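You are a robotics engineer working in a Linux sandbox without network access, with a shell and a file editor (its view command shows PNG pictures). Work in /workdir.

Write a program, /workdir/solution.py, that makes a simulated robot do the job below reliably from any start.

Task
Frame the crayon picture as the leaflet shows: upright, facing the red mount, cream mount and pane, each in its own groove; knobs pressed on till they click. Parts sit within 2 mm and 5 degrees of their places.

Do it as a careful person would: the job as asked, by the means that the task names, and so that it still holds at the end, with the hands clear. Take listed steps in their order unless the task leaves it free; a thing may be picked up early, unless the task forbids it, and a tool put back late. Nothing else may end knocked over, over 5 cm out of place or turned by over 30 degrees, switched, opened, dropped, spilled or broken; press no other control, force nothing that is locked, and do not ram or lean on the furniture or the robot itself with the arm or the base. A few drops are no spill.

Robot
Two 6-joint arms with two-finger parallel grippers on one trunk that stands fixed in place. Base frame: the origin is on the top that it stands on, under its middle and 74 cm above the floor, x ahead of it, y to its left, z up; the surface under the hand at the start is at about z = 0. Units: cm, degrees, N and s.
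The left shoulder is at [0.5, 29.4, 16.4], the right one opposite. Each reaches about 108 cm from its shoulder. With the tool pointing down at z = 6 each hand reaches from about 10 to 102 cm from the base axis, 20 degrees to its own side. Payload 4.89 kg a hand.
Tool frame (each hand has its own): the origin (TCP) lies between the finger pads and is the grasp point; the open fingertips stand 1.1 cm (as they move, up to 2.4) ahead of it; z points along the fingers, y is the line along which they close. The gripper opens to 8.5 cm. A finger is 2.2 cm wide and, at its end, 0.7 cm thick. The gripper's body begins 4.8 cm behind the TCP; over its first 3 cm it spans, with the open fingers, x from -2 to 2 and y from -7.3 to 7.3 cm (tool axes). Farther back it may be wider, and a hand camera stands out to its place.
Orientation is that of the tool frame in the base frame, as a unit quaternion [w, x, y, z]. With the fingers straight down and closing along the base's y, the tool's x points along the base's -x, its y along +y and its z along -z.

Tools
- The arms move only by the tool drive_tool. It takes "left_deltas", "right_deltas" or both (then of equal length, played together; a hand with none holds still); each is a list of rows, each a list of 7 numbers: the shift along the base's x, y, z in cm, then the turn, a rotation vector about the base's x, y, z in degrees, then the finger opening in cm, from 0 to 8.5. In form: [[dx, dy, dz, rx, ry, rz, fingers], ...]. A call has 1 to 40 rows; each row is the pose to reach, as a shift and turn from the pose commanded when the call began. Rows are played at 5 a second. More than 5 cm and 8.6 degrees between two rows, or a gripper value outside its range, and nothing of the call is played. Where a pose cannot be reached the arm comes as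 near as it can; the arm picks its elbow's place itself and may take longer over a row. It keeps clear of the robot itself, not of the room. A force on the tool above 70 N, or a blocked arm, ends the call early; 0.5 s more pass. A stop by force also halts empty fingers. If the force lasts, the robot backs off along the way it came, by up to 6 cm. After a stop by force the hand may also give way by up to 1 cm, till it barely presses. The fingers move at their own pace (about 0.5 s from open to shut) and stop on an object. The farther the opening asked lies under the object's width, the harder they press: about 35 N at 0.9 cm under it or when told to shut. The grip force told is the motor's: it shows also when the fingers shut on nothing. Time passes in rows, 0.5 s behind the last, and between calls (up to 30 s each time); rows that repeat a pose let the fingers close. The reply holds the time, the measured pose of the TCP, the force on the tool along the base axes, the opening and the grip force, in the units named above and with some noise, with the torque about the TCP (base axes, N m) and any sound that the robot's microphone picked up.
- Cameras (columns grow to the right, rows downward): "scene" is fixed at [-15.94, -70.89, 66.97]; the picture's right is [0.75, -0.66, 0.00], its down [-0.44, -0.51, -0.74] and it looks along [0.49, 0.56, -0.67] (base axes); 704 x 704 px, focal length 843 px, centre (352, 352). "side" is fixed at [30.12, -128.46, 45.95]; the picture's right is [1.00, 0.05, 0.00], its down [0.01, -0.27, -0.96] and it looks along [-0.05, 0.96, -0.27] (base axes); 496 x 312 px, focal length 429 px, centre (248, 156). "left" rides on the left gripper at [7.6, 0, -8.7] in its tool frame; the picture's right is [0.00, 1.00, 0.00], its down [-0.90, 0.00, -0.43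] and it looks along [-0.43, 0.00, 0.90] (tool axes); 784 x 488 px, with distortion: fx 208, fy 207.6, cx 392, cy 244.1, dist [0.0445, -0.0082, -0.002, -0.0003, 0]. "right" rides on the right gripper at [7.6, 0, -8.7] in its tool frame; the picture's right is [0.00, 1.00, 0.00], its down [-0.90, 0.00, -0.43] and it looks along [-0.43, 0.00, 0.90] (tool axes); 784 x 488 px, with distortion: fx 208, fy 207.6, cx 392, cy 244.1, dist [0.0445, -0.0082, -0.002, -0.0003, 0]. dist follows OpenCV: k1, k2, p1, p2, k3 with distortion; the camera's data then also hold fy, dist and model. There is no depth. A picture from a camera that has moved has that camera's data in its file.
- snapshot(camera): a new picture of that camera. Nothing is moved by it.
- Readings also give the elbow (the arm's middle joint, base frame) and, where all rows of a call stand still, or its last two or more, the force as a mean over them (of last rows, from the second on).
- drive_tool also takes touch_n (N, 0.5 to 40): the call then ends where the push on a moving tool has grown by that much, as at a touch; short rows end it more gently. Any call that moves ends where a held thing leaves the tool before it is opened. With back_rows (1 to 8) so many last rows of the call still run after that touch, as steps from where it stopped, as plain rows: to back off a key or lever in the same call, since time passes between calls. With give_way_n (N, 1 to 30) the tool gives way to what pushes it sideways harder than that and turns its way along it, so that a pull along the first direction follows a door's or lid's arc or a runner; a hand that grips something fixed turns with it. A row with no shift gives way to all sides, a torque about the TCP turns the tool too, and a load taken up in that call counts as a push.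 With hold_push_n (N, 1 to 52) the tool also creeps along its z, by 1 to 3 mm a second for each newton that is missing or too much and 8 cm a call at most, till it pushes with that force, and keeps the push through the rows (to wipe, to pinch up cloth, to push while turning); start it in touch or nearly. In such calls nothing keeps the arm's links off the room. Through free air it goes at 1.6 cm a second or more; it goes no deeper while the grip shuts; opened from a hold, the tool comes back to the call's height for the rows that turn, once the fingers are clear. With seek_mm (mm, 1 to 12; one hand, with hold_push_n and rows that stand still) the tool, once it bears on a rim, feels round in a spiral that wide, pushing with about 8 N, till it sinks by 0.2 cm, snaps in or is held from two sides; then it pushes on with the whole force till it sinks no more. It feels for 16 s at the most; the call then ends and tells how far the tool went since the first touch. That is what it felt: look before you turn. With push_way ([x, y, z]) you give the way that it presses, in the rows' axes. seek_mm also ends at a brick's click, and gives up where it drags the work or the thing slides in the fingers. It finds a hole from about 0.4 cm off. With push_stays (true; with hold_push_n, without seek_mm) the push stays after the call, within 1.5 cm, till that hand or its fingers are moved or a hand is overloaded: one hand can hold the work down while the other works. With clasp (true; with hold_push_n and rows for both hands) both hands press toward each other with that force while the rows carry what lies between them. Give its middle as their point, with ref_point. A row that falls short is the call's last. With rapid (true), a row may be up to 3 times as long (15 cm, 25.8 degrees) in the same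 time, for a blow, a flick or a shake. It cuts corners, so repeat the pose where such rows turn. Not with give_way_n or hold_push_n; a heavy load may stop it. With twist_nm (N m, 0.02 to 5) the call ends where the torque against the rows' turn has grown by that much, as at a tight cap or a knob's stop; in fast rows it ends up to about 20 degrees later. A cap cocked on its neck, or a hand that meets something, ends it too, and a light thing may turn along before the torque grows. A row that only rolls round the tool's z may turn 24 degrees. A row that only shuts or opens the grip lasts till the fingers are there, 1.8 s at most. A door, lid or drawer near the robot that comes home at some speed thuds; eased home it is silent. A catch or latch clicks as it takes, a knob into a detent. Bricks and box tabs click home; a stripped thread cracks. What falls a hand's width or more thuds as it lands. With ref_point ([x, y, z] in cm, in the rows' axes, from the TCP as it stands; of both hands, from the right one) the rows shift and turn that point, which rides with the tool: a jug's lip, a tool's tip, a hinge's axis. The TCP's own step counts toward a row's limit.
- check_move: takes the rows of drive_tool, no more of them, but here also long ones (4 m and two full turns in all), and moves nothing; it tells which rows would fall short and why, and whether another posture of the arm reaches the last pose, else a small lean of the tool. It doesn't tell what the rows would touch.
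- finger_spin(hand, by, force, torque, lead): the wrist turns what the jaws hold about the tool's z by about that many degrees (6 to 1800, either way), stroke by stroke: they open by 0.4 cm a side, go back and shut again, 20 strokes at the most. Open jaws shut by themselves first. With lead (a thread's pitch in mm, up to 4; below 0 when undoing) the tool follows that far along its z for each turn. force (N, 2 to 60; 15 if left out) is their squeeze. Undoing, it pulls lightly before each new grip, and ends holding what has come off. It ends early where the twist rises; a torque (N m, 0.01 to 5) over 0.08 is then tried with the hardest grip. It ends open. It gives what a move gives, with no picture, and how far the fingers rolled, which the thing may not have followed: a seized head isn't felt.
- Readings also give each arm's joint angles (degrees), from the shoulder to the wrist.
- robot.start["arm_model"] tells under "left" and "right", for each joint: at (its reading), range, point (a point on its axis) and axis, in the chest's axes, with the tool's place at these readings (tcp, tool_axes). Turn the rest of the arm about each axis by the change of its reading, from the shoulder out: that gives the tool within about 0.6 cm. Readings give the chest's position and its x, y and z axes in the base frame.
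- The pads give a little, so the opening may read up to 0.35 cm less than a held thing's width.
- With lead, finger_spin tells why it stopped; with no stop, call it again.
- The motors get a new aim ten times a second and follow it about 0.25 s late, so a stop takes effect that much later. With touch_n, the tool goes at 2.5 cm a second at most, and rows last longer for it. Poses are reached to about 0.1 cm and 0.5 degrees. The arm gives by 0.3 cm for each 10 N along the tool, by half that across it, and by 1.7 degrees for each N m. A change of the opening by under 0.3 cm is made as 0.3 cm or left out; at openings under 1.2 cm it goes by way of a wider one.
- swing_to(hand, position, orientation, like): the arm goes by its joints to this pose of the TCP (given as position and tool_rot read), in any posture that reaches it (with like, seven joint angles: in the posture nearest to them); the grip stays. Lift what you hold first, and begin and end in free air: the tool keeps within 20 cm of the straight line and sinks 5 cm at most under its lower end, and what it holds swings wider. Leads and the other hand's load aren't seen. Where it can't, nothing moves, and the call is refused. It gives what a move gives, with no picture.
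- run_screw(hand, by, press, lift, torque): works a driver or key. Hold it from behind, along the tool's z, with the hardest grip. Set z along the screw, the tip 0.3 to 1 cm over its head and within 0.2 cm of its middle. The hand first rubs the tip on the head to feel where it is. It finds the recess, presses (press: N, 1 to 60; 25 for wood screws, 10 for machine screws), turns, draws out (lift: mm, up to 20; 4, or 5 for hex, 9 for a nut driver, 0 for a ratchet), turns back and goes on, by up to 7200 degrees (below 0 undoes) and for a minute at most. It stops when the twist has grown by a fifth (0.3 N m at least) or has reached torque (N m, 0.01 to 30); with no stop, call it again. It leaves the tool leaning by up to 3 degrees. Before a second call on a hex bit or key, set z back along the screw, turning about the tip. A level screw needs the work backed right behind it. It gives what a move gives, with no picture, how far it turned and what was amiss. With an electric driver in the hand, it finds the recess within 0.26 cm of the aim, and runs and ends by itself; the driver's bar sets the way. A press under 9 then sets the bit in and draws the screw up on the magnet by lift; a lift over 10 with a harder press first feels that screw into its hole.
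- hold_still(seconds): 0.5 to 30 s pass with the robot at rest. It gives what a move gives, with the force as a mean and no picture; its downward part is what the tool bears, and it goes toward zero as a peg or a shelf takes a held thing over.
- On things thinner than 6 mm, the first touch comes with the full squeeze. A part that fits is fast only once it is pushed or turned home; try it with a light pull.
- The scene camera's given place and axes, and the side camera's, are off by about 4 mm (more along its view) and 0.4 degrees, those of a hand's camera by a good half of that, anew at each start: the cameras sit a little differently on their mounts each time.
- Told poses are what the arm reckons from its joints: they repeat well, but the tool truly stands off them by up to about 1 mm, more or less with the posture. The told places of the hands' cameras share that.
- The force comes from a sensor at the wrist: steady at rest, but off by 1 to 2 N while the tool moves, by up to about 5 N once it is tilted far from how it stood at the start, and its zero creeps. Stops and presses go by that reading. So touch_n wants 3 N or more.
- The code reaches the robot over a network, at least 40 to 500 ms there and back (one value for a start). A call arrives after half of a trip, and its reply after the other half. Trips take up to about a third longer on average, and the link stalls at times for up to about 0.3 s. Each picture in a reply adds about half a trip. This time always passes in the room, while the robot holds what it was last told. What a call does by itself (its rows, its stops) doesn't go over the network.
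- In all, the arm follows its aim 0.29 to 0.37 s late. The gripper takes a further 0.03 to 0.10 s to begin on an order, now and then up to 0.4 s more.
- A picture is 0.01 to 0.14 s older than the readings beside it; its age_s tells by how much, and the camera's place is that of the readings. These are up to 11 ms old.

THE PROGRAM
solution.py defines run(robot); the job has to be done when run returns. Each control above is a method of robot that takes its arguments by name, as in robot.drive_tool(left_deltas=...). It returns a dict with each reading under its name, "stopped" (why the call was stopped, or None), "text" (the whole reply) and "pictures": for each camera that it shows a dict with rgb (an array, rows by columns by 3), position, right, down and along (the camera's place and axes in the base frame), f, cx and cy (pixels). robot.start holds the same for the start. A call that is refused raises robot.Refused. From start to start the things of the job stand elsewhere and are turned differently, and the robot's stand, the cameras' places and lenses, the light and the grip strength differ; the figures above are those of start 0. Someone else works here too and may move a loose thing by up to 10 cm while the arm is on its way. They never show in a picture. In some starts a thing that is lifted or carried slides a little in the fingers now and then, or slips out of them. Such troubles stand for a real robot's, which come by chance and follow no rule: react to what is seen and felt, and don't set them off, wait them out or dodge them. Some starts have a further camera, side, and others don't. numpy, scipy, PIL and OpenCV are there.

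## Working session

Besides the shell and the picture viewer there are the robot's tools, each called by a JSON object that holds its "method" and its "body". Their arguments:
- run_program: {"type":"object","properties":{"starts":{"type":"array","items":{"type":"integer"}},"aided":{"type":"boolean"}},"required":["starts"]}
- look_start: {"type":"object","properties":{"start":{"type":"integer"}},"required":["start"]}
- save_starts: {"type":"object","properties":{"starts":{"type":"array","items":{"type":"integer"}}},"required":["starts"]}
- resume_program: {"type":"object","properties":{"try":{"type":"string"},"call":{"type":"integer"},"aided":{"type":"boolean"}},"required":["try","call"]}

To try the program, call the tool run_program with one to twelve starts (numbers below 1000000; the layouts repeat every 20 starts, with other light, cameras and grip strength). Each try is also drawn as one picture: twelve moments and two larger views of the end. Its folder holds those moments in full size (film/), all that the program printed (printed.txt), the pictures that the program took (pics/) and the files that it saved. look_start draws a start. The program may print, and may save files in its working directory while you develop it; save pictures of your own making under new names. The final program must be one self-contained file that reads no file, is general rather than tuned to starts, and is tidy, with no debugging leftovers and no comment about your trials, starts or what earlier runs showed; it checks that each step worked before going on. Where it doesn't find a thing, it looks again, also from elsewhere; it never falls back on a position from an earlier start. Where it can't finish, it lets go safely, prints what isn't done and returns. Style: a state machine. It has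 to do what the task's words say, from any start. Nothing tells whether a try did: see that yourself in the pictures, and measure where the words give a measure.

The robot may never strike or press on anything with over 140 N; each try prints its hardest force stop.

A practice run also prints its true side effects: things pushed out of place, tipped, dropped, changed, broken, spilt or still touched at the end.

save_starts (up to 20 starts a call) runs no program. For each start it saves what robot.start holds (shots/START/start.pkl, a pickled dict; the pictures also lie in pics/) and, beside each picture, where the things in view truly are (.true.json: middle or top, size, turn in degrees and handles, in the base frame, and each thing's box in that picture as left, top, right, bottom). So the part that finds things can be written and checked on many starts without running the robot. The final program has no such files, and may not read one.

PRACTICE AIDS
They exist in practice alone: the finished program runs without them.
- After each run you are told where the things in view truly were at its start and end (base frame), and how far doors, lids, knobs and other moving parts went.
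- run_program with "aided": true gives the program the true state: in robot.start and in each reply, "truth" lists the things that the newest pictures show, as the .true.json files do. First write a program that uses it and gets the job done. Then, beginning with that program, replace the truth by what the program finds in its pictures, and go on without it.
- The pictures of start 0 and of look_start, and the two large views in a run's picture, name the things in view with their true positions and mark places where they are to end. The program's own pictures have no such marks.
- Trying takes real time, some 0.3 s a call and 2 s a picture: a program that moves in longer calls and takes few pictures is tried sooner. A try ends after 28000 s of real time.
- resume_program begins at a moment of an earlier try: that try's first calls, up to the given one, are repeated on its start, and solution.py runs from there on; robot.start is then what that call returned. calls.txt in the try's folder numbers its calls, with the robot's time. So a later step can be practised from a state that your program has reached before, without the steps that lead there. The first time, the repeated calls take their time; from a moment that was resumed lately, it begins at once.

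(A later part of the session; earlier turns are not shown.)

```bash
cd /workdir && wc -l src/*.py && cat src/a_base.py src/b_shapes.py
```

```text
   108 src/a_base.py
   165 src/b_shapes.py
   281 src/c_vision.py
   126 src/d_find.py
   127 src/d_hunt.py
   103 src/e_arm.py
   297 src/f_rig.py
   366 src/g_scout.py
   336 src/h_plan.py
   514 src/i_job.py
  2423 total
import itertools
import re
from dataclasses import dataclass
from enum import Enum

import cv2
import numpy as np
from scipy import ndimage
from scipy.sparse import csgraph
from scipy.spatial.transform import Rotation

HANDS = ("left", "right")
OTHER = {"left": "right", "right": "left"}
SIDE = {"left": 1, "right": -1}
UP = np.array([0.0, 0.0, 1.0])


class Trouble(Exception):
    """A step did not work; the state machine decides what to try next."""


# --------------------------------------------------------------------------
# Rigid transforms (4 x 4, cm and degrees)
# --------------------------------------------------------------------------

def rigid(position=(0, 0, 0), rotation=None):
    pose = np.eye(4)
    pose[:3, 3] = position
    if rotation is not None:
        pose[:3, :3] = rotation
    return pose


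def shift(x=0.0, y=0.0, z=0.0):
    return rigid((x, y, z))


def turn(x=0.0, y=0.0, z=0.0):
    """A turn by the rotation vector (x, y, z)."""
    return rigid(rotation=cv2.Rodrigues(np.radians([x, y, z]))[0])


def nudge(step):
    """The transform of a six-vector: a shift, then a rotation vector."""
    return shift(*step[:3]) @ turn(*step[3:])


def nudges(steps):
    """The transforms of many six-vectors."""
    poses = np.tile(np.eye(4), (len(steps), 1, 1))
    poses[:, :3, 3], poses[:, :3, :3] = steps[:, :3], Rotation.from_rotvec(steps[:, 3:], degrees=True).as_matrix()
    return poses


def about(pivot, move):
    """A move that is given in the axes of a pivot."""
    return pivot @ move @ inverse(pivot)


def rotvec(rotation):
    return Rotation.from_matrix(rotation).as_rotvec(degrees=True)


def gap(first, second):
    """The six-vector that leads from one pose to another, in the first one's axes."""
    between = inverse(first) @ second
    return np.r_[between[:3, 3], rotvec(between[:3, :3])]


def within(first, second, distance, angle):
    off = gap(first, second)
    return np.linalg.norm(off[:3]) < distance and np.linalg.norm(off[3:]) < angle


def inverse(pose):
    return rigid(-pose[:3, :3].T @ pose[:3, 3], pose[:3, :3].T)


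def carry(pose, points):
    return np.asarray(points, float) @ pose[:3, :3].T + pose[:3, 3]


def yaw_of(pose):
    return np.degrees(np.arctan2(pose[1, 0], pose[0, 0]))


def tilt_of(pose):
    return np.degrees(np.arccos(np.clip(pose[2, 2], -1, 1)))


def wrap(angle):
    return (angle + 180) % 360 - 180


def flat(x, y, z, yaw):
    """An upright pose."""
    return shift(x, y, z) @ turn(z=yaw)


def hand_pose(position, yaw, lean=0.0):
    """Fingers down, the camera on the side opposite to yaw, the wrist leaning toward yaw."""
    return rigid(position) @ turn(z=yaw) @ turn(y=180 + lean)


def box(x, y, z):
    """A box as its lowest and its highest corner; a single number is a half width."""
    spans = [(-s, s) if np.isscalar(s) else sorted(s) for s in (x, y, z)]
    return np.array(spans, float).T


# --------------------------------------------------------------------------
# The kit's shapes
# --------------------------------------------------------------------------

class Shape:
    """What a thing looks like.

    lines: straight edges; details: edges on the +x face, which blur together when seen from aside;
    clouds: convex bodies, of which only the outline counts;
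    solids: boxes that hide what lies behind; bulk: boxes to keep clear of;
    marks: pairs of a cue (a colour or an edge) and the points that show it;
    sketch: the few long edges by which it is known from afar.
    """

    def __init__(self, lines=(), clouds=(), solids=(), bulk=None, marks=(), details=(), sketch=()):
        self.lines, self.details, self.sketch = (np.array(edges, float).reshape(-1, 2, 3)
                                                 for edges in (lines, details, sketch))
        self.clouds, self.solids, self.marks = list(clouds), list(solids), list(marks)
        self.bulk = self.solids if bulk is None else bulk
        if self.bulk:
            self.corners = np.vstack([grid(*part.T) for part in self.bulk])
            self.centre = shift(*self.bulk[0].mean(0))

    def edges(self, eye):
        """All edges as seen from eye."""
        result = [self.lines] + [self.details] * bool(eye[0] > 1 + 0.7 * abs(eye[1]))
        for cloud in self.clouds:
            ahead = cloud.mean(0) - eye
            across = np.linalg.svd(ahead[None])[2][1:]
            rays = cloud - eye
            image = 1e3 * (rays @ across.T) / np.maximum(rays @ ahead, 1e-3)[:, None] * np.linalg.norm(ahead)
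            result.append(loop(cloud[cv2.convexHull(image.astype(np.float32), returnPoints=False)[:, 0]]))
        return np.concatenate(result)

    def spheres(self):
        """Spheres that fill the bulk."""
        result = []
        for low, high in self.bulk:
            radius = np.clip((high - low).min() / 2, 0.3, 1.2)
            inset = np.minimum(0.7 * radius, (high - low) / 2)
            counts = np.ceil((high - low - 2 * inset) / 2.2).astype(int) + 1
            points = grid(*[np.linspace(a, b, n) for a, b, n in zip(low + inset, high - inset, counts)])
            result.append(np.c_[points, np.full(len(points), radius)])
        return np.vstack(result)


def grid(xs, ys, zs):
    return np.array(list(itertools.product(*map(np.atleast_1d, (xs, ys, zs)))), float)


def loop(corners):
    corners = np.array(corners, float)
    return np.stack([corners, np.roll(corners, -1, axis=0)], axis=1)


def ring(x, radius, z, count=14):
    angles = np.arange(count) * 2 * np.pi / count
    return np.c_[x + radius * np.cos(angles), radius * np.sin(angles), np.full(count, z)]


def lathe(x, profile):
    return np.vstack([ring(x, radius, z, 20) for radius, z in profile])


def rectangle(x, y, z, middle=0.0):
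    return loop([(middle - x, -y, z), (middle + x, -y, z), (middle + x, y, z), (middle - x, y, z)])


def box_edges(x, y, height):
    bottom, top = rectangle(x, y, 0), rectangle(x, y, height)
    return np.concatenate([bottom, top, np.stack([bottom[:, 0], top[:, 0]], axis=1)])


def outline_marks(x, y, z):
    return [("edge x", grid((-x, x), np.linspace(-0.8, 0.8, 7) * y, z)),
            ("edge y", grid(np.linspace(-0.85, 0.85, 9) * x, (-y, y), z))]


BOARD_TOP, RACK_FLOOR = 1.8, 0.6
FOOT_TOP, SOCKET_X, SOCKET_DEPTH = 2.6, 9.0, 1.4
POST_TOP, PEG_TOP, PEG_X = 13.8, 16.4, -0.3
GROOVES, GROOVE_END = (-1.05, -0.35, 0.35, 1.05), 2.65
SHEET_HALF, SHEET_TOP = 8.52, 12.08
RAIL_TOP, RAIL_HOLE_X = 1.4, 9.3
KNOB_TOP = 1.7


def board_shape():
    return Shape(box_edges(12.5, 15, BOARD_TOP), solids=[box(12.5, 15, (0, BOARD_TOP))],
                 marks=[("wood", grid((-11, -4, 3, 11), (-13.5, -12, -2, 12, 13.5), BOARD_TOP))]
                 + outline_marks(12.5, 15, BOARD_TOP))


def foot_shape():
    sockets = [rectangle(1.05, 1.85, FOOT_TOP, x) for x in (-SOCKET_X, SOCKET_X)]
    return Shape(np.concatenate([box_edges(12.5, 5.5, FOOT_TOP)[4:]] + sockets),
                 solids=[box(12.5, 5.5, (0, FOOT_TOP))],
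                 marks=[("grey", grid(np.linspace(-11, 11, 7), (-4, 4), FOOT_TOP)),
                        ("edge x", grid((-10.05, -7.95, 7.95, 10.05), (-0.9, 0.9), FOOT_TOP))]
                 + outline_marks(12.5, 5.5, FOOT_TOP))


def post_shape():
    """Upright on its origin, the grooves facing +x."""
    body = np.delete(box_edges(1, 1.8, POST_TOP), 5, axis=0)
    grooves = [[(1, y + side, 2.5), (1, y + side, POST_TOP - 0.6)] for y in GROOVES for side in (-0.135, 0.135)]
    funnels = [[(0.25, -1.3, POST_TOP), (0.25, 1.3, POST_TOP)]]
    peg = lathe(PEG_X, [(0.4, POST_TOP), (0.4, PEG_TOP - 0.1), (0.3, PEG_TOP)])
    solids = [box(1, 1.8, (0, POST_TOP)), box((PEG_X - 0.26, PEG_X + 0.26), 0.26, (POST_TOP, PEG_TOP - 0.1))]
    return Shape(np.concatenate([body, funnels]), [peg], solids, details=grooves, sketch=box_edges(1, 1.8, POST_TOP),
                 marks=[("walnut", grid(0, (-1, 1), z)) for z in (2.5, 7.5, 13)])


def sheet_shape(window=None, clear=False):
    """Upright on its origin; the picture's drawing faces +y."""
    slab = box(SHEET_HALF, 0.09, (0, SHEET_TOP))
    outline = loop([(-SHEET_HALF, 0, 0), (SHEET_HALF, 0, 0), (SHEET_HALF, 0, SHEET_TOP), (-SHEET_HALF, 0, SHEET_TOP)])
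    lines, solids = outline[:0], [] if clear else [slab]
    if window:
        x, bar = SHEET_HALF - window[0], window[1]
        lines = loop([(-x, 0, bar), (x, 0, bar), (x, 0, SHEET_TOP - bar), (-x, 0, SHEET_TOP - bar)])
        solids = [box((s * (x + 0.1), s * SHEET_HALF), 0.09, (0, SHEET_TOP)) for s in (-1, 1)]
        solids += [box(SHEET_HALF, 0.09, z) for z in ((0, bar - 0.1), (SHEET_TOP - bar + 0.1, SHEET_TOP))]
    return Shape(lines, [grid(*slab.T)], solids, [slab], sketch=np.concatenate([outline, lines]))


def rail_shape():
    holes = [loop(ring(x, 0.54, z, 10)) for x in (-RAIL_HOLE_X, RAIL_HOLE_X) for z in (0, RAIL_TOP)]
    body = box_edges(10.6, 1.8, RAIL_TOP)
    return Shape(np.concatenate([body] + holes), solids=[box(10.6, 1.8, (0, RAIL_TOP))], sketch=body,
                 marks=[("walnut", grid(np.linspace(-8, 8, 5), (-0.9, 0.9), RAIL_TOP / 2))])


def knob_shape():
    body = lathe(0, [(1.02, 0), (1.09, 0.3), (1.09, 1.1), (0.89, 1.55), (0.5, KNOB_TOP)])
    return Shape(loop(ring(0, 0.44, 0, 8)), [body], [box(0.7, 0.7, (0, 1.4))], [box(1.1, 1.1, (0, KNOB_TOP))],
                 marks=[("brass", ring(0, 0.7, 0.9, 10)), ("not brass", ring(0, 2.2, 0.9, 10))])


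def leaflet_shape():
    """The front edge along y through the origin, the page leaning back toward +x."""
    page = np.array([(0, -21, 0.1), (0, 21, 0.1), (14, 21, 26.5), (14, -21, 26.5)])
    steps = [box((x, 20), 21.3, (0, (x + 2) * 26.5 / 14)) for x in np.arange(0, 14, 2.0)]
    margin = np.array([(0.53 * z, y, z) for z in (1.5, 6) for y in (-20.2, -1, 20.2)])
    return Shape(loop(page), bulk=steps,
                 marks=[("white", margin), ("grey", grid(-1.2, (-15, -5, 5, 15), 0)),
                        ("not white", grid(1.5, (-23, 23), 1.5)), ("edge x", grid(0, np.linspace(-19, 19, 9), 0))])


def slot_shape():
    return Shape([[(-SHEET_HALF, 0, BOARD_TOP - RACK_FLOOR), (SHEET_HALF, 0, BOARD_TOP - RACK_FLOOR)]])


SHAPES = {"foot": foot_shape(), "board": board_shape(), "leaflet": leaflet_shape(), "post": post_shape(),
          "picture": sheet_shape(), "red mount": sheet_shape((2.05, 1.52)), "cream mount": sheet_shape((1.45, 0.92)),
          "pane": sheet_shape(clear=True), "rail": rail_shape(), "knob": knob_shape(), "slot": slot_shape()}
SHEETS = ("picture", "red mount", "cream mount", "pane")
ORDER = ("post", "post") + SHEETS + ("rail", "knob", "knob")

# The places that the two boards have for their parts.
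CRADLES = (("post", flat(-1, 6, RACK_FLOOR, 0)), ("post", flat(6.5, 6, RACK_FLOOR, 0)), ("rail", flat(-8, 0, 2.6, 90)),
           ("knob", flat(-1, -6, BOARD_TOP, 0)), ("knob", flat(6.5, -6, BOARD_TOP, 0)))
SLOTS = tuple(shift(0, y, RACK_FLOOR) for y in (-10.5, -4.3, 1.9, 8.1))
```

```bash
cd /workdir && cat src/c_vision.py
```

```text
# --------------------------------------------------------------------------
# Pictures, and fitting shapes to their edges
# --------------------------------------------------------------------------

CAMERA_MOUNT = shift(7.6, 0, -8.75) @ turn(y=-25.5) @ turn(z=90)
PROFILE_STEP = 0.5
UNIT_STEPS = [nudge(1e-3 * row) for row in np.eye(6)]


def fingertip(opening):
    """How far the fingertips stand ahead of the TCP."""
    return 5.715 * np.sqrt(1 - (opening / 11.43 - 0.103) ** 2) - 3.285


def gripper_boxes(opening):
    """What the gripper hides, in the tool frame."""
    half, tip = opening / 2, fingertip(opening)
    boxes = [box(3.9, 4.5, (-16, -6.8)), box(2.0, 4.5, (-8, -4.8))]
    for side in (-1, 1):
        boxes += [box(1.15, (side * half, side * (half + 0.8)), (tip - 4, tip + 0.03)),
                  box(1.15, (side * (half + 0.7), side * (half + 1.6)), (tip - 4, tip - 0.3)),
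                  box(2.0, (side * half, side * (half + 3.4)), (-8, tip - 3.5)),
                  box(2.0, (side * half, side * 7.4), (-8, tip - 5.5))]
    return boxes


class Unknown:
    """A pose that pictures can correct; sigma tells how far it may be from its guess."""

    def __init__(self, pose, sigma=(0,) * 6):
        self.pose, self.pivot = pose, np.eye(4)
        self.expect(sigma)

    def expect(self, sigma):
        self.guess, self.sigma = self.pose.copy(), np.array(sigma, float)

    def stepped(self, step):
        return self.pose @ about(self.pivot, step)

    def strayed(self):
        return gap(self.guess @ self.pivot, self.pose @ self.pivot)


class Thing(Unknown):
    """A shape whose pose is given in the room, on its parent thing, or in a hand's tool frame."""

    def __init__(self, name, pose, parent=None):
        super().__init__(pose)
        self.name, self.shape, self.parent = name, SHAPES[name], parent

    def world(self, tools=None):
        if self.parent in HANDS:
            return tools[self.parent] @ self.pose
        return self.pose if self.parent is None else self.parent.world() @ self.pose


class View:
    """One picture of a hand camera, with both hands as they stood."""

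    def __init__(self, picture, hand, tools, openings, mount):
        self.hand, self.tools, self.openings, self.mount = hand, tools, openings, mount
        self.offset = Unknown(np.eye(4))
        self.focal = np.array([picture["f"], picture.get("fy", picture["f"])])
        self.centre = np.array([picture["cx"], picture["cy"]]) - 0.5
        self.dist = picture.get("dist", np.zeros(5))
        self.rgb = np.asarray(picture["rgb"], np.float32)
        smooth = cv2.GaussianBlur(self.rgb, (0, 0), 0.6)
        self.tone = 12 * np.sqrt(smooth + 20)
        grain = self.tone - cv2.GaussianBlur(self.tone, (0, 0), 1.5)
        self.faint = 0.5 + 1.2 * float(np.median(np.abs(grain)))
        self.colours = None

    def tool(self, hand):
        return self.tools[hand] @ self.offset.pose if hand == self.hand else self.tools[hand]

    def camera(self):
        return self.tool(self.hand) @ self.mount.pose

    def seen(self, thing):
        """The thing's pose in the camera's axes."""
        return inverse(self.camera()) @ thing.world({hand: self.tool(hand) for hand in HANDS})

    def pixels(self, points):
        """Pixels of points given in the camera's axes; far outside for what is out of view."""
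        depth = np.maximum(points[..., 2], 1e-6)
        x, y = points[..., 0] / depth, points[..., 1] / depth
        ahead = x * x + y * y < 4.5
        x, y = np.where(ahead, x, 0), np.where(ahead, y, 0)
        r2 = x * x + y * y
        k1, k2, p1, p2, k3 = self.dist
        radial = 1 + r2 * (k1 + r2 * (k2 + r2 * k3))
        u = x * radial + 2 * p1 * x * y + p2 * (r2 + 2 * x * x)
        v = y * radial + 2 * p2 * x * y + p1 * (r2 + 2 * y * y)
        return np.where(ahead[..., None], np.stack([u, v], -1) * self.focal + self.centre, -1e3)

    def inside(self, pixels, margin=4):
        size = np.array(self.rgb.shape[1::-1])
        return np.all((pixels > margin) & (pixels < size - 1 - margin), axis=-1)

    def depth(self, rays, things):
        """How many of its own lengths each ray (camera axes) runs till it meets a gripper or a thing."""
        to_camera = inverse(self.camera())
        solids = [(to_camera @ self.tool(h), gripper_boxes(self.openings[h]), 0.05) for h in HANDS]
        solids += [(self.seen(thing), thing.shape.solids, 0.04) for thing in things]
        return np.min([first_hit(rays, *solid) for solid in solids], axis=0)

    def hidden(self, points, things, own=None):
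        """Which points (camera axes) lie behind a gripper, one of the things or their own thing."""
        blocked = self.depth(points, things) < 1 - 0.3 / np.linalg.norm(points, axis=-1)
        return blocked | (first_hit(points, self.seen(own), own.shape.solids, -0.03) < 1) if own else blocked


def first_hit(rays, pose, boxes, grow):
    eye, runs = inverse(pose)[:3, 3], pose[:3, :3].T @ rays.reshape(-1, 3).T
    reciprocal = 1 / np.where(np.abs(runs) < 1e-9, 1e-9, runs)
    nearest = np.full(runs.shape[1], 1e3)
    for low, high in boxes:
        a, b = (low - grow - eye)[:, None] * reciprocal, (high + grow - eye)[:, None] * reciprocal
        enter, leave = np.minimum(a, b).max(0), np.maximum(a, b).min(0)
        nearest = np.where((enter < leave) & (enter > 0), np.minimum(enter, nearest), nearest)
    return nearest.reshape(rays.shape[:-1])


def sample(image, pixels):
    """Bilinear values of an image at an array of pixels."""
    count = pixels[..., 0].size
    padded = np.zeros((-(-count // 1024) * 1024, 2), np.float32)
    padded[:count] = pixels.reshape(-1, 2)
    values = cv2.remap(image, padded.reshape(-1, 1024, 2), None, cv2.INTER_LINEAR,
                       borderMode=cv2.BORDER_REPLICATE)
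    return values.reshape((-1,) + image.shape[2:])[:count].reshape(pixels.shape[:-1] + image.shape[2:])


class Trace:
    """The visible edges of one thing in one view, and the contrast found across them."""

    def __init__(self, view, thing, things, reach):
        self.view, self.thing = view, thing
        pose = view.seen(thing)
        edges = thing.shape.edges(inverse(pose)[:3, 3])
        spans = np.linalg.norm(edges[:, 1] - edges[:, 0], axis=1)
        ranges = np.linalg.norm(carry(pose, edges.mean(1)), axis=1)
        counts = np.clip(np.round(spans / ranges * view.focal[0] / 7), 1, 30).astype(int)
        self.edge = np.repeat(np.arange(len(edges)), counts)
        along = np.concatenate([(np.arange(n) + 0.5) / n for n in counts])
        start, run = edges[self.edge, 0], (edges[:, 1] - edges[:, 0])[self.edge]
        points = start + run * along[:, None]
        half = 0.4 * run / counts[self.edge, None]
        ends = np.stack([carry(pose, points - half), carry(pose, points + half)])
        tips = view.pixels(ends)
        tangent = tips[1] - tips[0]
        length = np.linalg.norm(tangent, axis=1)
        keep = view.inside(tips).all(0) & (length > 1.0)
        keep &= ~view.hidden(ends, [t for t in things if t is not thing], thing).any(0)
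        self.points, self.edge, tangent = points[keep], self.edge[keep], tangent[keep]
        self.way = np.abs(run[keep]).argmax(1)
        self.normal = tangent[:, ::-1] * (1, -1) / length[keep, None]
        self.origin = self.project()
        self.weight = np.minimum(length[keep] / 5, 1) / self.crowding(length[keep]) ** 2
        self.offsets = np.arange(-reach, reach + 0.01, PROFILE_STEP)
        self.profile = self.contrast(tangent) if keep.any() else np.zeros((0, len(self.offsets)))

    def crowding(self, lengths):
        """For each sample, about how many edges run too close beside it to be told apart."""
        between = self.origin[None] - self.origin[:, None]
        across = np.abs(np.einsum("ijk,ik->ij", between, self.normal))
        beside = np.linalg.norm(between, axis=-1) < np.hypot(across, 0.63 * lengths[None])
        beside &= (self.edge[None] != self.edge[:, None]) & (np.abs(self.normal @ self.normal.T) > 0.9)
        return 1 + np.sum(beside * np.clip(3.2 - across, 0, 1), axis=1)

    def contrast(self, tangent):
        offsets = np.r_[self.offsets[0] - PROFILE_STEP, self.offsets, self.offsets[-1] + PROFILE_STEP]
        strip = (self.origin[:, None, None] + offsets[None, :, None, None] * self.normal[:, None, None]
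                 + np.linspace(-0.5, 0.5, 5)[None, None, :, None] * tangent[:, None, None])
        tones = sample(self.view.tone, strip).mean(2)
        return np.linalg.norm(tones[:, 2:] - tones[:, :-2], axis=-1) / np.sqrt(3)

    def project(self):
        return self.view.pixels(carry(self.view.seen(self.thing), self.points))

    def moved(self):
        """How far each sample has gone across its edge since the picture was read."""
        return np.sum((self.project() - self.origin) * self.normal, axis=1)

    def slopes(self, unknowns):
        """Pixels across each edge for a unit step in each of the unknowns' six ways."""
        base, result = self.moved(), np.zeros((len(self.points), 6 * len(unknowns)))
        for index, unknown in enumerate(unknowns):
            if unknown in (self.thing, self.thing.parent, self.view.offset, self.view.mount):
                pose = unknown.pose
                for way in np.flatnonzero(unknown.sigma):
                    unknown.pose = unknown.stepped(UNIT_STEPS[way])
                    result[:, 6 * index + way] = (self.moved() - base) * 1e3
                    unknown.pose = pose
        return result

    def peaks(self):
        """Places across each edge where the contrast peaks, and how clear each peak is."""
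        left, middle, right = self.profile[:, :-2], self.profile[:, 1:-1], self.profile[:, 2:]
        is_peak = (middle > left) & (middle >= right)
        bend = np.minimum(left - 2 * middle + right, -1e-6)
        places = self.offsets[1:-1] + PROFILE_STEP * np.clip(0.5 * (left - right) / bend, -1, 1)
        rival = 0.25 * ndimage.maximum_filter1d(middle, 13, axis=1)
        clear = middle ** 2 / (middle ** 2 + (1.5 * self.view.faint) ** 2 + rival ** 2)
        return places, np.where(is_peak, clear, 0)

    def match(self, width):
        """Each sample's distance to the best peak within about width pixels, and its worth."""
        places, clear = self.peaks()
        apart = places - self.moved()[:, None]
        worth = clear / (1 + (apart / width) ** 2) ** 2
        best = worth.argmax(1)[:, None]
        return np.take_along_axis(apart, best, 1)[:, 0], np.take_along_axis(worth, best, 1)[:, 0]


def agreement(traces, unseen=0.0):
    """How well the pictures show the traced edges, from 0 to 1. Edges of each direction count alike."""
    ways, weights = (np.concatenate([getattr(t, name) for t in traces] + [[]]) for name in ("way", "weight"))
    if weights.sum() < 4:
        return unseen
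    worth = np.concatenate([t.match(2.0)[1] for t in traces if len(t.points)])
    amounts = np.bincount(ways.astype(int), weights)
    return float(np.average(worth, weights=weights / np.maximum(amounts, 12)[ways.astype(int)]))


def support(thing, views, things, unseen=0.0):
    return agreement([Trace(view, thing, things, 6) for view in views], unseen)


def search(thing, views, things, spread):
    """Move a thing to where its edges meet the most contrast, within spread (six half ranges)."""
    ways = np.flatnonzero(spread)
    spread, kept = np.array(spread, float)[ways], thing.sigma
    thing.sigma = np.isin(np.arange(6), ways).astype(float)
    traces = [Trace(view, thing, things, 24) for view in views]
    slopes = np.vstack([t.slopes([thing])[:, ways] for t in traces])
    thing.sigma = kept
    if len(slopes) < 4:
        return
    weight = np.concatenate([t.weight for t in traces])
    ridges = np.vstack([np.pad(t.peaks()[1], ((0, 0), (1, 1))) for t in traces])
    rows, middle = np.arange(len(slopes)), ridges.shape[1] // 2
    chance = np.random.default_rng(0)
    starts = np.vstack([np.zeros(len(ways)), chance.uniform(-1, 1, (2500, len(ways)))])
    for blur, scatter in ((2.0, 0.2), (1.3, 0.07), (0.8, 0.025), (0.8, 0)):
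        kernel = np.exp(-0.5 * (np.arange(-12, 13) * PROFILE_STEP / blur) ** 2)
        padded = np.pad(ridges, ((0, 0), (12, 12)))
        field = np.max([k * padded[:, i:i + ridges.shape[1]] for i, k in enumerate(kernel)], axis=0)
        columns = np.round((starts * spread) @ slopes.T / PROFILE_STEP).astype(int) + middle
        scores = field[rows, np.clip(columns, 0, 2 * middle)] @ weight / weight.sum()
        best = starts[np.argsort(0.01 * (starts ** 2).sum(1) - scores)[:25]]
        starts = np.vstack([best, np.repeat(best, 50, 0) + chance.normal(0, scatter, (1250, len(ways)))])
    step = np.zeros(6)
    step[ways] = best[0] * spread
    thing.pose = thing.stepped(nudge(step))


def refine(fitted, views, things, widths=(2.0, 1.2, 0.8)):
    """Least-squares fit of all free poses to the edges; returns each fitted thing's support."""
    unknowns = list(fitted) + [v.offset for v in views] + list({id(v.mount): v.mount for v in views}.values())
    unknowns = [u for u in unknowns if u.sigma.any()]
    sigma = np.concatenate([u.sigma for u in unknowns] + [np.zeros(0)])
    free = sigma > 0
    for width in widths:
        traces = [Trace(view, thing, things, 6) for view in views for thing in fitted]
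        traces = [t for t in traces if len(t.points)]
        if not traces or not free.any():
            break
        slopes = np.vstack([t.slopes(unknowns) for t in traces])[:, free]
        for _ in range(4):
            apart, worth = map(np.concatenate, zip(*[t.match(width) for t in traces]))
            weight = worth * np.concatenate([t.weight for t in traces]) / 0.7 ** 2
            off = np.concatenate([u.strayed() for u in unknowns])[free]
            normal = slopes.T @ (slopes * weight[:, None]) + np.diag(sigma[free] ** -2)
            step = np.zeros(len(sigma))
            step[free] = np.linalg.solve(normal, slopes.T @ (weight * apart) - off / sigma[free] ** 2)
            for unknown, own_step in zip(unknowns, step.reshape(-1, 6)):
                unknown.pose = unknown.stepped(nudge(own_step))
    return [agreement([t for t in traces if t.thing is thing]) for thing in fitted]
```

```bash
cd /workdir && cat src/d_find.py src/d_hunt.py src/e_arm.py
```

```text
# --------------------------------------------------------------------------
# Finding things anywhere on the table
# --------------------------------------------------------------------------

CELL = 0.3
TABLE_X, TABLE_Y = np.arange(2, 70, CELL), np.arange(-78, 72, CELL)


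def ramp(value, zero, one):
    return np.clip((value - zero) / (one - zero), 0, 1)


def colours(view):
    """How much each pixel has of each of the kit's colours, with the table taken as grey."""
    if view.colours is None:
        tones = np.log(cv2.GaussianBlur(view.rgb, (0, 0), 0.8) + 4)
        upper = tones[:len(tones) // 2:3, ::3].reshape(-1, 3)
        upper = upper[upper.mean(1) > np.log(50)]
        vivid = np.ptp(upper, axis=1)
        tones = tones - np.median(upper[vivid <= np.percentile(vivid, 25)], axis=0)
        red, yellow, light = tones[..., 0] - tones[..., 1], tones[..., 1] - tones[..., 2], tones.mean(2)
        dull = np.maximum(np.abs(red), np.abs(yellow))
        found = {
            "wood": ramp(yellow, 0.1, 0.2) * ramp(red - 0.75 * yellow, 0.05, 0) * ramp(light, -0.6, -0.3),
            "walnut": ramp(red, 0.08, 0.18) * ramp(red - 0.68 * yellow, -0.03, 0.04) * ramp(red, 0.85, 0.7),
            "brass": ramp(yellow, 0.38, 0.55) * ramp(red - 0.45 * yellow, 0.06, -0.02) * ramp(light, -1.2, -0.8),
            "red": ramp(red, 0.5, 0.8),
            "grey": ramp(dull, 0.16, 0.08) * ramp(light, 0.4, 0.2),
            "white": ramp(dull, 0.22, 0.14) * ramp(light, 0.1, 0.35),
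            "sky": ramp(red + yellow, -0.02, -0.12),
        }
        found.update({"not " + name: 1 - found[name] for name in ("brass", "white")})
        view.colours = {name: value.astype(np.float32) for name, value in found.items()}
    return view.colours


def colour_share(colour, thing, points, views, things):
    """The mean of a colour over those of a thing's points that the views show, or None."""
    values = []
    for view in views:
        seen = carry(view.seen(thing), points)
        pixels = view.pixels(seen)
        clear = view.inside(pixels) & ~view.hidden(seen, [t for t in things if t is not thing])
        values += list(sample(colours(view)[colour], pixels)[clear])
    return float(np.mean(values)) if values else None


def looks_right(thing, views, things):
    """How well the thing's colours are shown where it is thought to be, from 0 to 1."""
    shares = [colour_share(cue, thing, points, views, things)
              for cue, points in thing.shape.marks if not cue.startswith("edge")]
    return min((share for share in shares if share is not None), default=1.0)


class TopView:
    """Pictures laid out on level planes over the table, to slide shapes over."""

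    def __init__(self, views):
        self.views, self.planes, self.maps = views, {}, {}

    def plane(self, height):
        if height not in self.planes:
            x, y = np.meshgrid(TABLE_X, TABLE_Y, indexing="ij")
            layers = []
            for view in self.views:
                points = carry(inverse(view.camera()), np.stack([x, y, np.full_like(x, height)], -1))
                pixels = view.pixels(points)
                clear = np.kron(~view.hidden(points[::3, ::3], []), np.ones((3, 3), bool))[:len(x), :x.shape[1]]
                clear = ndimage.binary_erosion(clear & view.inside(pixels), iterations=2)
                layers.append((view, pixels, clear.astype(np.float32)))
            self.planes[height] = layers
        return self.planes[height]

    def fuse(self, height, layers):
        weights = [clear for _, _, clear in self.plane(height)]
        return (sum(w * layer for w, layer in zip(weights, layers)) + 0.003) / (sum(weights) + 0.01)

    def colour(self, name, height):
        if (name, height) not in self.maps:
            layers = [sample(colours(view)[name], pixels) for view, pixels, _ in self.plane(height)]
            self.maps[name, height] = self.fuse(height, layers)
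        return self.maps[name, height]

    def edge(self, direction, height):
        """How clearly an edge runs across the direction (degrees) at or next to each cell."""
        if ("edge", height) not in self.maps:
            tensors = []
            for view, pixels, _ in self.plane(height):
                dx, dy = np.gradient(sample(view.tone, pixels) / view.faint, axis=(0, 1))
                tensors.append([cv2.blur(t.mean(2), (2, 2)) for t in (dx * dx - dy * dy, 2 * dx * dy)])
            self.maps["edge", height] = tensors
        c, s = float(np.cos(np.radians(2 * direction))), float(np.sin(np.radians(2 * direction)))
        energies = [np.maximum(c * a + s * b, 0) for a, b in self.maps["edge", height]]
        return self.fuse(height, [cv2.dilate(e / (e + 6), np.ones((3, 3), np.uint8)) for e in energies])

    def candidates(self, shape, rest, yaws, count=4):
        """The likeliest poses of a shape that lies as rest says, turned by one of the yaws."""
        best = np.zeros((len(TABLE_X), len(TABLE_Y)), np.float32)
        best_yaw, border = np.zeros_like(best), 90
        for yaw in yaws:
            pose, score = turn(z=yaw) @ rest, 1.0
            for cue, points in shape.marks:
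                points, total = carry(pose, points), 0.0
                for height in set(np.round(points[:, 2], 1)):
                    if cue.startswith("edge"):
                        axis = pose[:3, "xy".index(cue[-1])]
                        field = self.edge(np.degrees(np.arctan2(axis[1], axis[0])), height)
                    else:
                        field = self.colour(cue, height)
                    field = np.pad(field, border)
                    level = points[np.round(points[:, 2], 1) == height]
                    for i, j in np.round(level[:, :2] / CELL).astype(int) + border:
                        total = total + field[i:i + best.shape[0], j:j + best.shape[1]]
                score = score * total / len(points)
            best_yaw[score > best] = yaw
            best = np.maximum(best, score)
        best = best ** (1 / len(shape.marks))
        result = []
        for _ in range(count):
            i, j = np.unravel_index(cv2.blur(best, (2, 2)).argmax(), best.shape)
            if best[i, j] > 0.25:
                result.append(flat(TABLE_X[i], TABLE_Y[j], 0, best_yaw[i, j]) @ rest)
            best[max(i - 9, 0):i + 10, max(j - 9, 0):j + 10] = 0
        return result


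# --------------------------------------------------------------------------
# Finding a part that lies any way up
# --------------------------------------------------------------------------

DIRECTIONS, UNSEEN = 8, 0.3
FACES = np.array([turn(), turn(x=180), turn(x=90), turn(x=-90), turn(y=90), turn(y=-90)])


class Evidence:
    """The edges of a picture that the known things do not account for, sorted by their direction."""

    def __init__(self, view, known):
        self.view, self.fields = view, {}
        height, width = view.tone.shape[:2]
        pixels = np.stack(np.meshgrid(np.arange(0, width, 2.0), np.arange(0, height, 2.0)), -1)
        lens = np.array([[view.focal[0], 0, view.centre[0]], [0, view.focal[1], view.centre[1]], [0, 0, 1]])
        rays = cv2.undistortPoints(pixels.reshape(-1, 1, 2), lens, np.array(view.dist, float))
        rays = np.c_[rays[:, 0], np.ones(len(rays))].reshape(*pixels.shape[:2], 3)
        depth = view.depth(rays, known)
        for leaflet in (thing for thing in known if thing.name == "leaflet"):
            depth[first_hit(rays, view.seen(leaflet), leaflet.shape.bulk, 0) < depth] = 0
        self.depth = depth.repeat(2, 0).repeat(2, 1)[:height, :width].astype(np.float32)

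        fresh = np.ones((height, width), np.uint8)
        for thing in known:
            trace = Trace(view, thing, known, 1)
            along = 7 * trace.normal[:, ::-1] * (1, -1)
            strokes = np.round(np.stack([trace.origin - along, trace.origin + along], 1)).astype(np.int32)
            cv2.polylines(fresh, strokes, False, 0, 4)

        dy, dx = np.gradient((view.tone - cv2.GaussianBlur(view.tone, (0, 0), 2.5)) / view.faint, axis=(0, 1))
        x, y = np.meshgrid(*[np.arange(-5, 6)] * 2)
        energies = []
        for angle in np.arange(DIRECTIONS) * np.pi / DIRECTIONS:
            c, s = float(np.cos(angle)), float(np.sin(angle))
            line = np.exp(-0.5 * (((c * x + s * y) / 3) ** 2 + ((c * y - s * x) / 0.6) ** 2)).astype(np.float32)
            line[line < 0.1] = 0
            energies.append(np.square(cv2.filter2D(c * dy - s * dx, -1, line / line.sum())).mean(2))
        strongest = np.max(energies, 0)
        rival = 0.15 * cv2.dilate(strongest, np.ones((7, 7), np.uint8)) + 0.25
        clutter = 8 * cv2.GaussianBlur(np.median(energies, 0), (0, 0), 6)
        self.ridges = [fresh * energy / (strongest + rival + clutter) for energy in energies]

    def field(self, blur):
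        """The ridges, each widened to about blur pixels."""
        if blur not in self.fields:
            disc = cv2.getStructuringElement(cv2.MORPH_ELLIPSE, (2 * round(blur) + 1,) * 2)
            self.fields[blur] = np.array([cv2.GaussianBlur(cv2.dilate(ridge, disc), (0, 0), 0.3 + blur / 2)
                                          for ridge in self.ridges])
        return self.fields[blur]

    def spots(self, pixels, depths):
        """Rows and columns of the pixels, and whether what lies there is in sight."""
        sighted = self.view.inside(pixels)
        columns, rows = np.moveaxis(np.where(sighted[..., None], pixels + 0.5, 0).astype(np.int32), -1, 0)
        return rows, columns, sighted & (depths < self.depth[rows, columns] + 0.6)

    def rate(self, shape, poses, blur):
        """For each pose a row: how well the picture shows the shape's edges and colours there."""
        poses = (inverse(self.view.camera()) @ poses).astype(np.float32)

        def project(points):
            seen = np.einsum("nij,kj->nki", poses[:, :3, :3], points.astype(np.float32), optimize=True)
            seen += poses[:, None, :3, 3]
            return self.view.pixels(seen), seen[..., 2]

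        cues = []
        if len(shape.sketch):
            lengths = np.linalg.norm(shape.sketch[:, 1] - shape.sketch[:, 0], axis=1)
            pieces = [np.linspace(*edge, int(length // 3.5) + 2) for edge, length in zip(shape.sketch, lengths)]
            starts, ends = (np.vstack([piece[span] for piece in pieces]) for span in (np.s_[:-1], np.s_[1:]))
            middles = (starts + ends) / 2
            (pixels, depths), (ahead, _) = project(middles), project(0.9 * middles + 0.1 * ends)
            run = ahead - pixels
            bins = np.round(np.arctan2(run[..., 1], run[..., 0]) * DIRECTIONS / np.pi).astype(np.int32) % DIRECTIONS
            rows, columns, sighted = self.spots(pixels, depths)
            eyes = -np.einsum("nji,nj->ni", poses[:, :3, :3], poses[:, :3, 3])
            outward = np.isclose(middles, shape.bulk[0][1]) * 1.0 - np.isclose(middles, shape.bulk[0][0])
            facing = np.any(outward * (eyes[:, None] - middles) > 0, axis=-1) | (np.abs(outward).sum(1) < 2)
            values = np.where(sighted, self.field(blur)[bins, rows, columns], UNSEEN)
            cues.append(np.sum(values * facing, 1) / np.maximum(facing.sum(1), 1))
        for colour, points in shape.marks:
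            rows, columns, sighted = self.spots(*project(points))
            cues.append(np.where(sighted, colours(self.view)[colour][rows, columns], UNSEEN).mean(1))
        return np.transpose(cues)


def resting_poses(shape, near, count):
    """Poses by chance in which a shape might have come to rest, most of them near a place."""
    chance = np.random.default_rng(3)
    heights = np.ptp(shape.corners @ FACES[:, 2, :3].T, axis=0)
    likely = 1 / (heights + 3)
    tilts = chance.normal(0, 1, (count, 3)) * (1, 1, 0) * chance.choice((0, 8, 25), (count, 1))
    yaws = chance.uniform(0, 360, (count, 1)) * UP
    poses = nudges(np.c_[0 * yaws, yaws]) @ nudges(np.c_[0 * tilts, tilts])
    poses = poses @ FACES[chance.choice(len(FACES), count, p=likely / likely.sum())]
    poses[:, :2, 3] = near[:2] + chance.normal(0, 1, (count, 2)) * chance.choice((5, 10, 25), (count, 1))
    poses = poses @ inverse(shape.centre)
    floors = chance.choice((0, 0, RACK_FLOOR, BOARD_TOP, BOARD_TOP, FOOT_TOP), count)
    poses[:, 2, 3] = floors - (poses[:, 2, :3] @ shape.corners.T).min(1)
    return poses


def hunt(shape, evidence, poses, pivot, ways, count):
    """Let the best of many guessed poses climb by random steps about the pivot; returns the best few."""
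    chance = np.random.default_rng(4)

    def rate(guesses, blur):
        lots = np.array_split(guesses, len(guesses) // 8000 + 1)
        return np.concatenate([np.mean([seen.rate(shape, lot, blur) for seen in evidence], 0).prod(1) for lot in lots])

    scores = rate(poses, 6)
    for keep, blur, stride in ((600, 6, 1), (400, 6, 1), (250, 4, 0.8), (150, 4, 0.6), (100, 2, 0.4), (70, 2, 0.3),
                               (50, 1, 0.2), (50, 1, 0.1)):
        poses = poses[np.argsort(-scores)[:keep]]
        steps = chance.normal(0, stride, (len(poses), 50, 6)) * ways * (chance.random((len(poses), 50, 6)) < 0.6)
        steps[:, 0] = 0
        tries = poses.repeat(50, 0) @ about(pivot, nudges(steps.reshape(-1, 6)))
        rates = rate(tries, blur).reshape(-1, 50)
        poses, scores = tries[50 * np.arange(len(poses)) + rates.argmax(1)], rates.max(1)
    best = []
    for pose in poses[np.argsort(-scores)]:
        if all(np.linalg.norm(gap(pose @ shape.centre, other @ shape.centre)[:3]) > 0.8 for other in best):
            best.append(pose)
    return best[:count]


# --------------------------------------------------------------------------
# The arms' bulk, to keep them off the room, each other and themselves
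# --------------------------------------------------------------------------

UPPER_ARM, FOREARM, WRIST_OFFSET, WRIST_LINK, WRIST_TO_TCP = 42.5, 39.2, 13.4, 10.0, 24.2
PALM = np.vstack([np.c_[grid((-1, 0, 1), (-2, 0, 2), -5.8), np.full(9, 1.0)],
                  [(0, 0, -11, 4.4), (8.0, 0, -10.3, 3.0), (5.0, 0, -12.5, 2.0)]])


def beads(start, end, radius, count):
    """Spheres (x, y, z, radius) strung from start to end."""
    return np.c_[np.linspace(start, end, count), np.full(count, radius)]


TRUNK = np.vstack([beads((0, 0, 4), (0, 0, 14), 7.5, 3), beads((0, 0, 16), (-16, 0, 72), 4.5, 14)])


def hand_spheres(opening):
    """The gripper and its camera in the tool frame, without the finger pads."""
    half, tip = opening / 2, fingertip(opening)
    spheres = [beads((0, 0, -8.6), (0, 0, -17), 4.4, 4), [(8.0, 0, -10.3, 3.0), (5.0, 0, -12.5, 2.0)]]
    for side in (-1, 1):
        spheres += [beads((0, side * (half + 1.1), tip - 4.6), (0, side * 5.0, -6.5), 2.0, 3)]
    return np.vstack(spheres)


def pad_spheres(opening):
    half, tip, sides = opening / 2, fingertip(opening), np.array([-1, 1])
    layers = [(grid((-1.1, 1.1), np.r_[sides * half, sides * (half + 0.7)], tip), 0),
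              (grid((-0.75, 0, 0.75), sides * (half + 0.35), tip - np.linspace(0.35, 3.4, 6)), 0.35),
              (grid((-0.5, 0.5), sides * (half + 0.9), tip - 2.7), 0.6)]
    return np.vstack([np.c_[points, np.full(len(points), radius)] for points, radius in layers])


def place_spheres(pose, spheres):
    return np.c_[carry(pose, spheres[:, :3]), spheres[:, 3]]


def sphere_gap(first, second):
    distance = np.linalg.norm(first[:, None, :3] - second[None, :, :3], axis=-1)
    return float((distance - first[:, None, 3] - second[None, :, 3]).min())


def box_gap(spheres, pose, boxes):
    boxes = np.array(boxes)
    local = carry(inverse(pose), spheres[:, :3])[:, None]
    beyond = np.maximum(boxes[None, :, 0] - local, local - boxes[None, :, 1])
    distance = np.linalg.norm(np.maximum(beyond, 0), axis=-1) + np.minimum(beyond.max(-1), 0)
    return float((distance - spheres[:, None, 3]).min())


def overlap(first, second):
    """How deep two boxes, each a pair of a pose and a box, lie in each other; below 0 if they are apart."""
    axes = [pose[:3, :3].T for pose, _ in (first, second)]
    axes = np.vstack(axes + [np.cross(axes[0][:, None], axes[1][None]).reshape(-1, 3)])
    lengths = np.linalg.norm(axes, axis=1)
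    axes = axes[lengths > 0.02] / lengths[lengths > 0.02, None]
    one, other = (carry(pose, grid(*extent.T)) @ axes.T for pose, extent in (first, second))
    return float(np.minimum(one.max(0) - other.min(0), other.max(0) - one.min(0)).min())


class Posture:
    """Where an arm's links are, elbow up, when its tool has a given pose."""

    def __init__(self, shoulder, tool, opening):
        side, axis = np.sign(shoulder[1]), tool[:3, 2]
        wrist = tool[:3, 3] - WRIST_TO_TCP * axis
        out = (wrist - shoulder)[:2]
        span = np.linalg.norm(out)
        heading = np.arctan2(out[1], out[0]) + side * np.arcsin(min(WRIST_OFFSET / span, 1))
        ahead = np.array([np.cos(heading), np.sin(heading), 0])
        inward = side * np.array([ahead[1], -ahead[0], 0])
        link = side * np.cross(inward, axis)
        square = np.linalg.norm(link)
        link /= max(square, 1e-6)
        knuckle = wrist - WRIST_LINK * link
        far, high = (knuckle - shoulder) @ ahead, knuckle[2] - shoulder[2]
        stretch = np.hypot(far, high)
        bend = (UPPER_ARM ** 2 + stretch ** 2 - FOREARM ** 2) / (2 * UPPER_ARM * stretch)
        rise = np.arctan2(high, far) + np.arccos(np.clip(bend, -1, 1))
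        elbow = shoulder + UPPER_ARM * (np.cos(rise) * ahead + np.sin(rise) * UP)

        self.heading = side * np.degrees(heading)
        self.roll = np.degrees(np.arctan2(link @ tool[:3, 1], -link @ tool[:3, 0]))
        self.reached = (span > WRIST_OFFSET + 3 and 16 < stretch < UPPER_ARM + FOREARM - 2
                        and square > 0.35 and abs(self.roll) < 172 and np.degrees(rise) < 175)
        self.root = np.vstack([beads(shoulder - 14 * UP, shoulder + 1 * UP, 6.8, 4),
                               beads(shoulder + 4 * inward, shoulder + 15.8 * inward, 6.2, 4),
                               beads(shoulder + 13.8 * inward, elbow + 13.8 * inward, 5.2, 12)])
        self.middle = np.vstack([beads(elbow + 2 * inward, elbow + 15 * inward, 6.0, 4),
                                 beads(elbow + 0.7 * inward, knuckle - 12.7 * inward, 4.3, 12),
                                 beads(knuckle - 14 * inward, knuckle, 4.3, 5)])
        self.end = np.vstack([beads(knuckle - link, wrist + link, 4.3, 4),
                              beads(wrist - 2 * axis, wrist + 6 * axis, 4.3, 3),
                              place_spheres(tool, hand_spheres(opening))])
        self.pads = place_spheres(tool, pad_spheres(opening))
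        self.spheres = np.vstack([self.root, self.middle, self.end])

    def own_gap(self):
        return min(sphere_gap(np.vstack([self.end, self.pads]), self.root),
                   sphere_gap(self.end[7:], self.middle[:16]))
```

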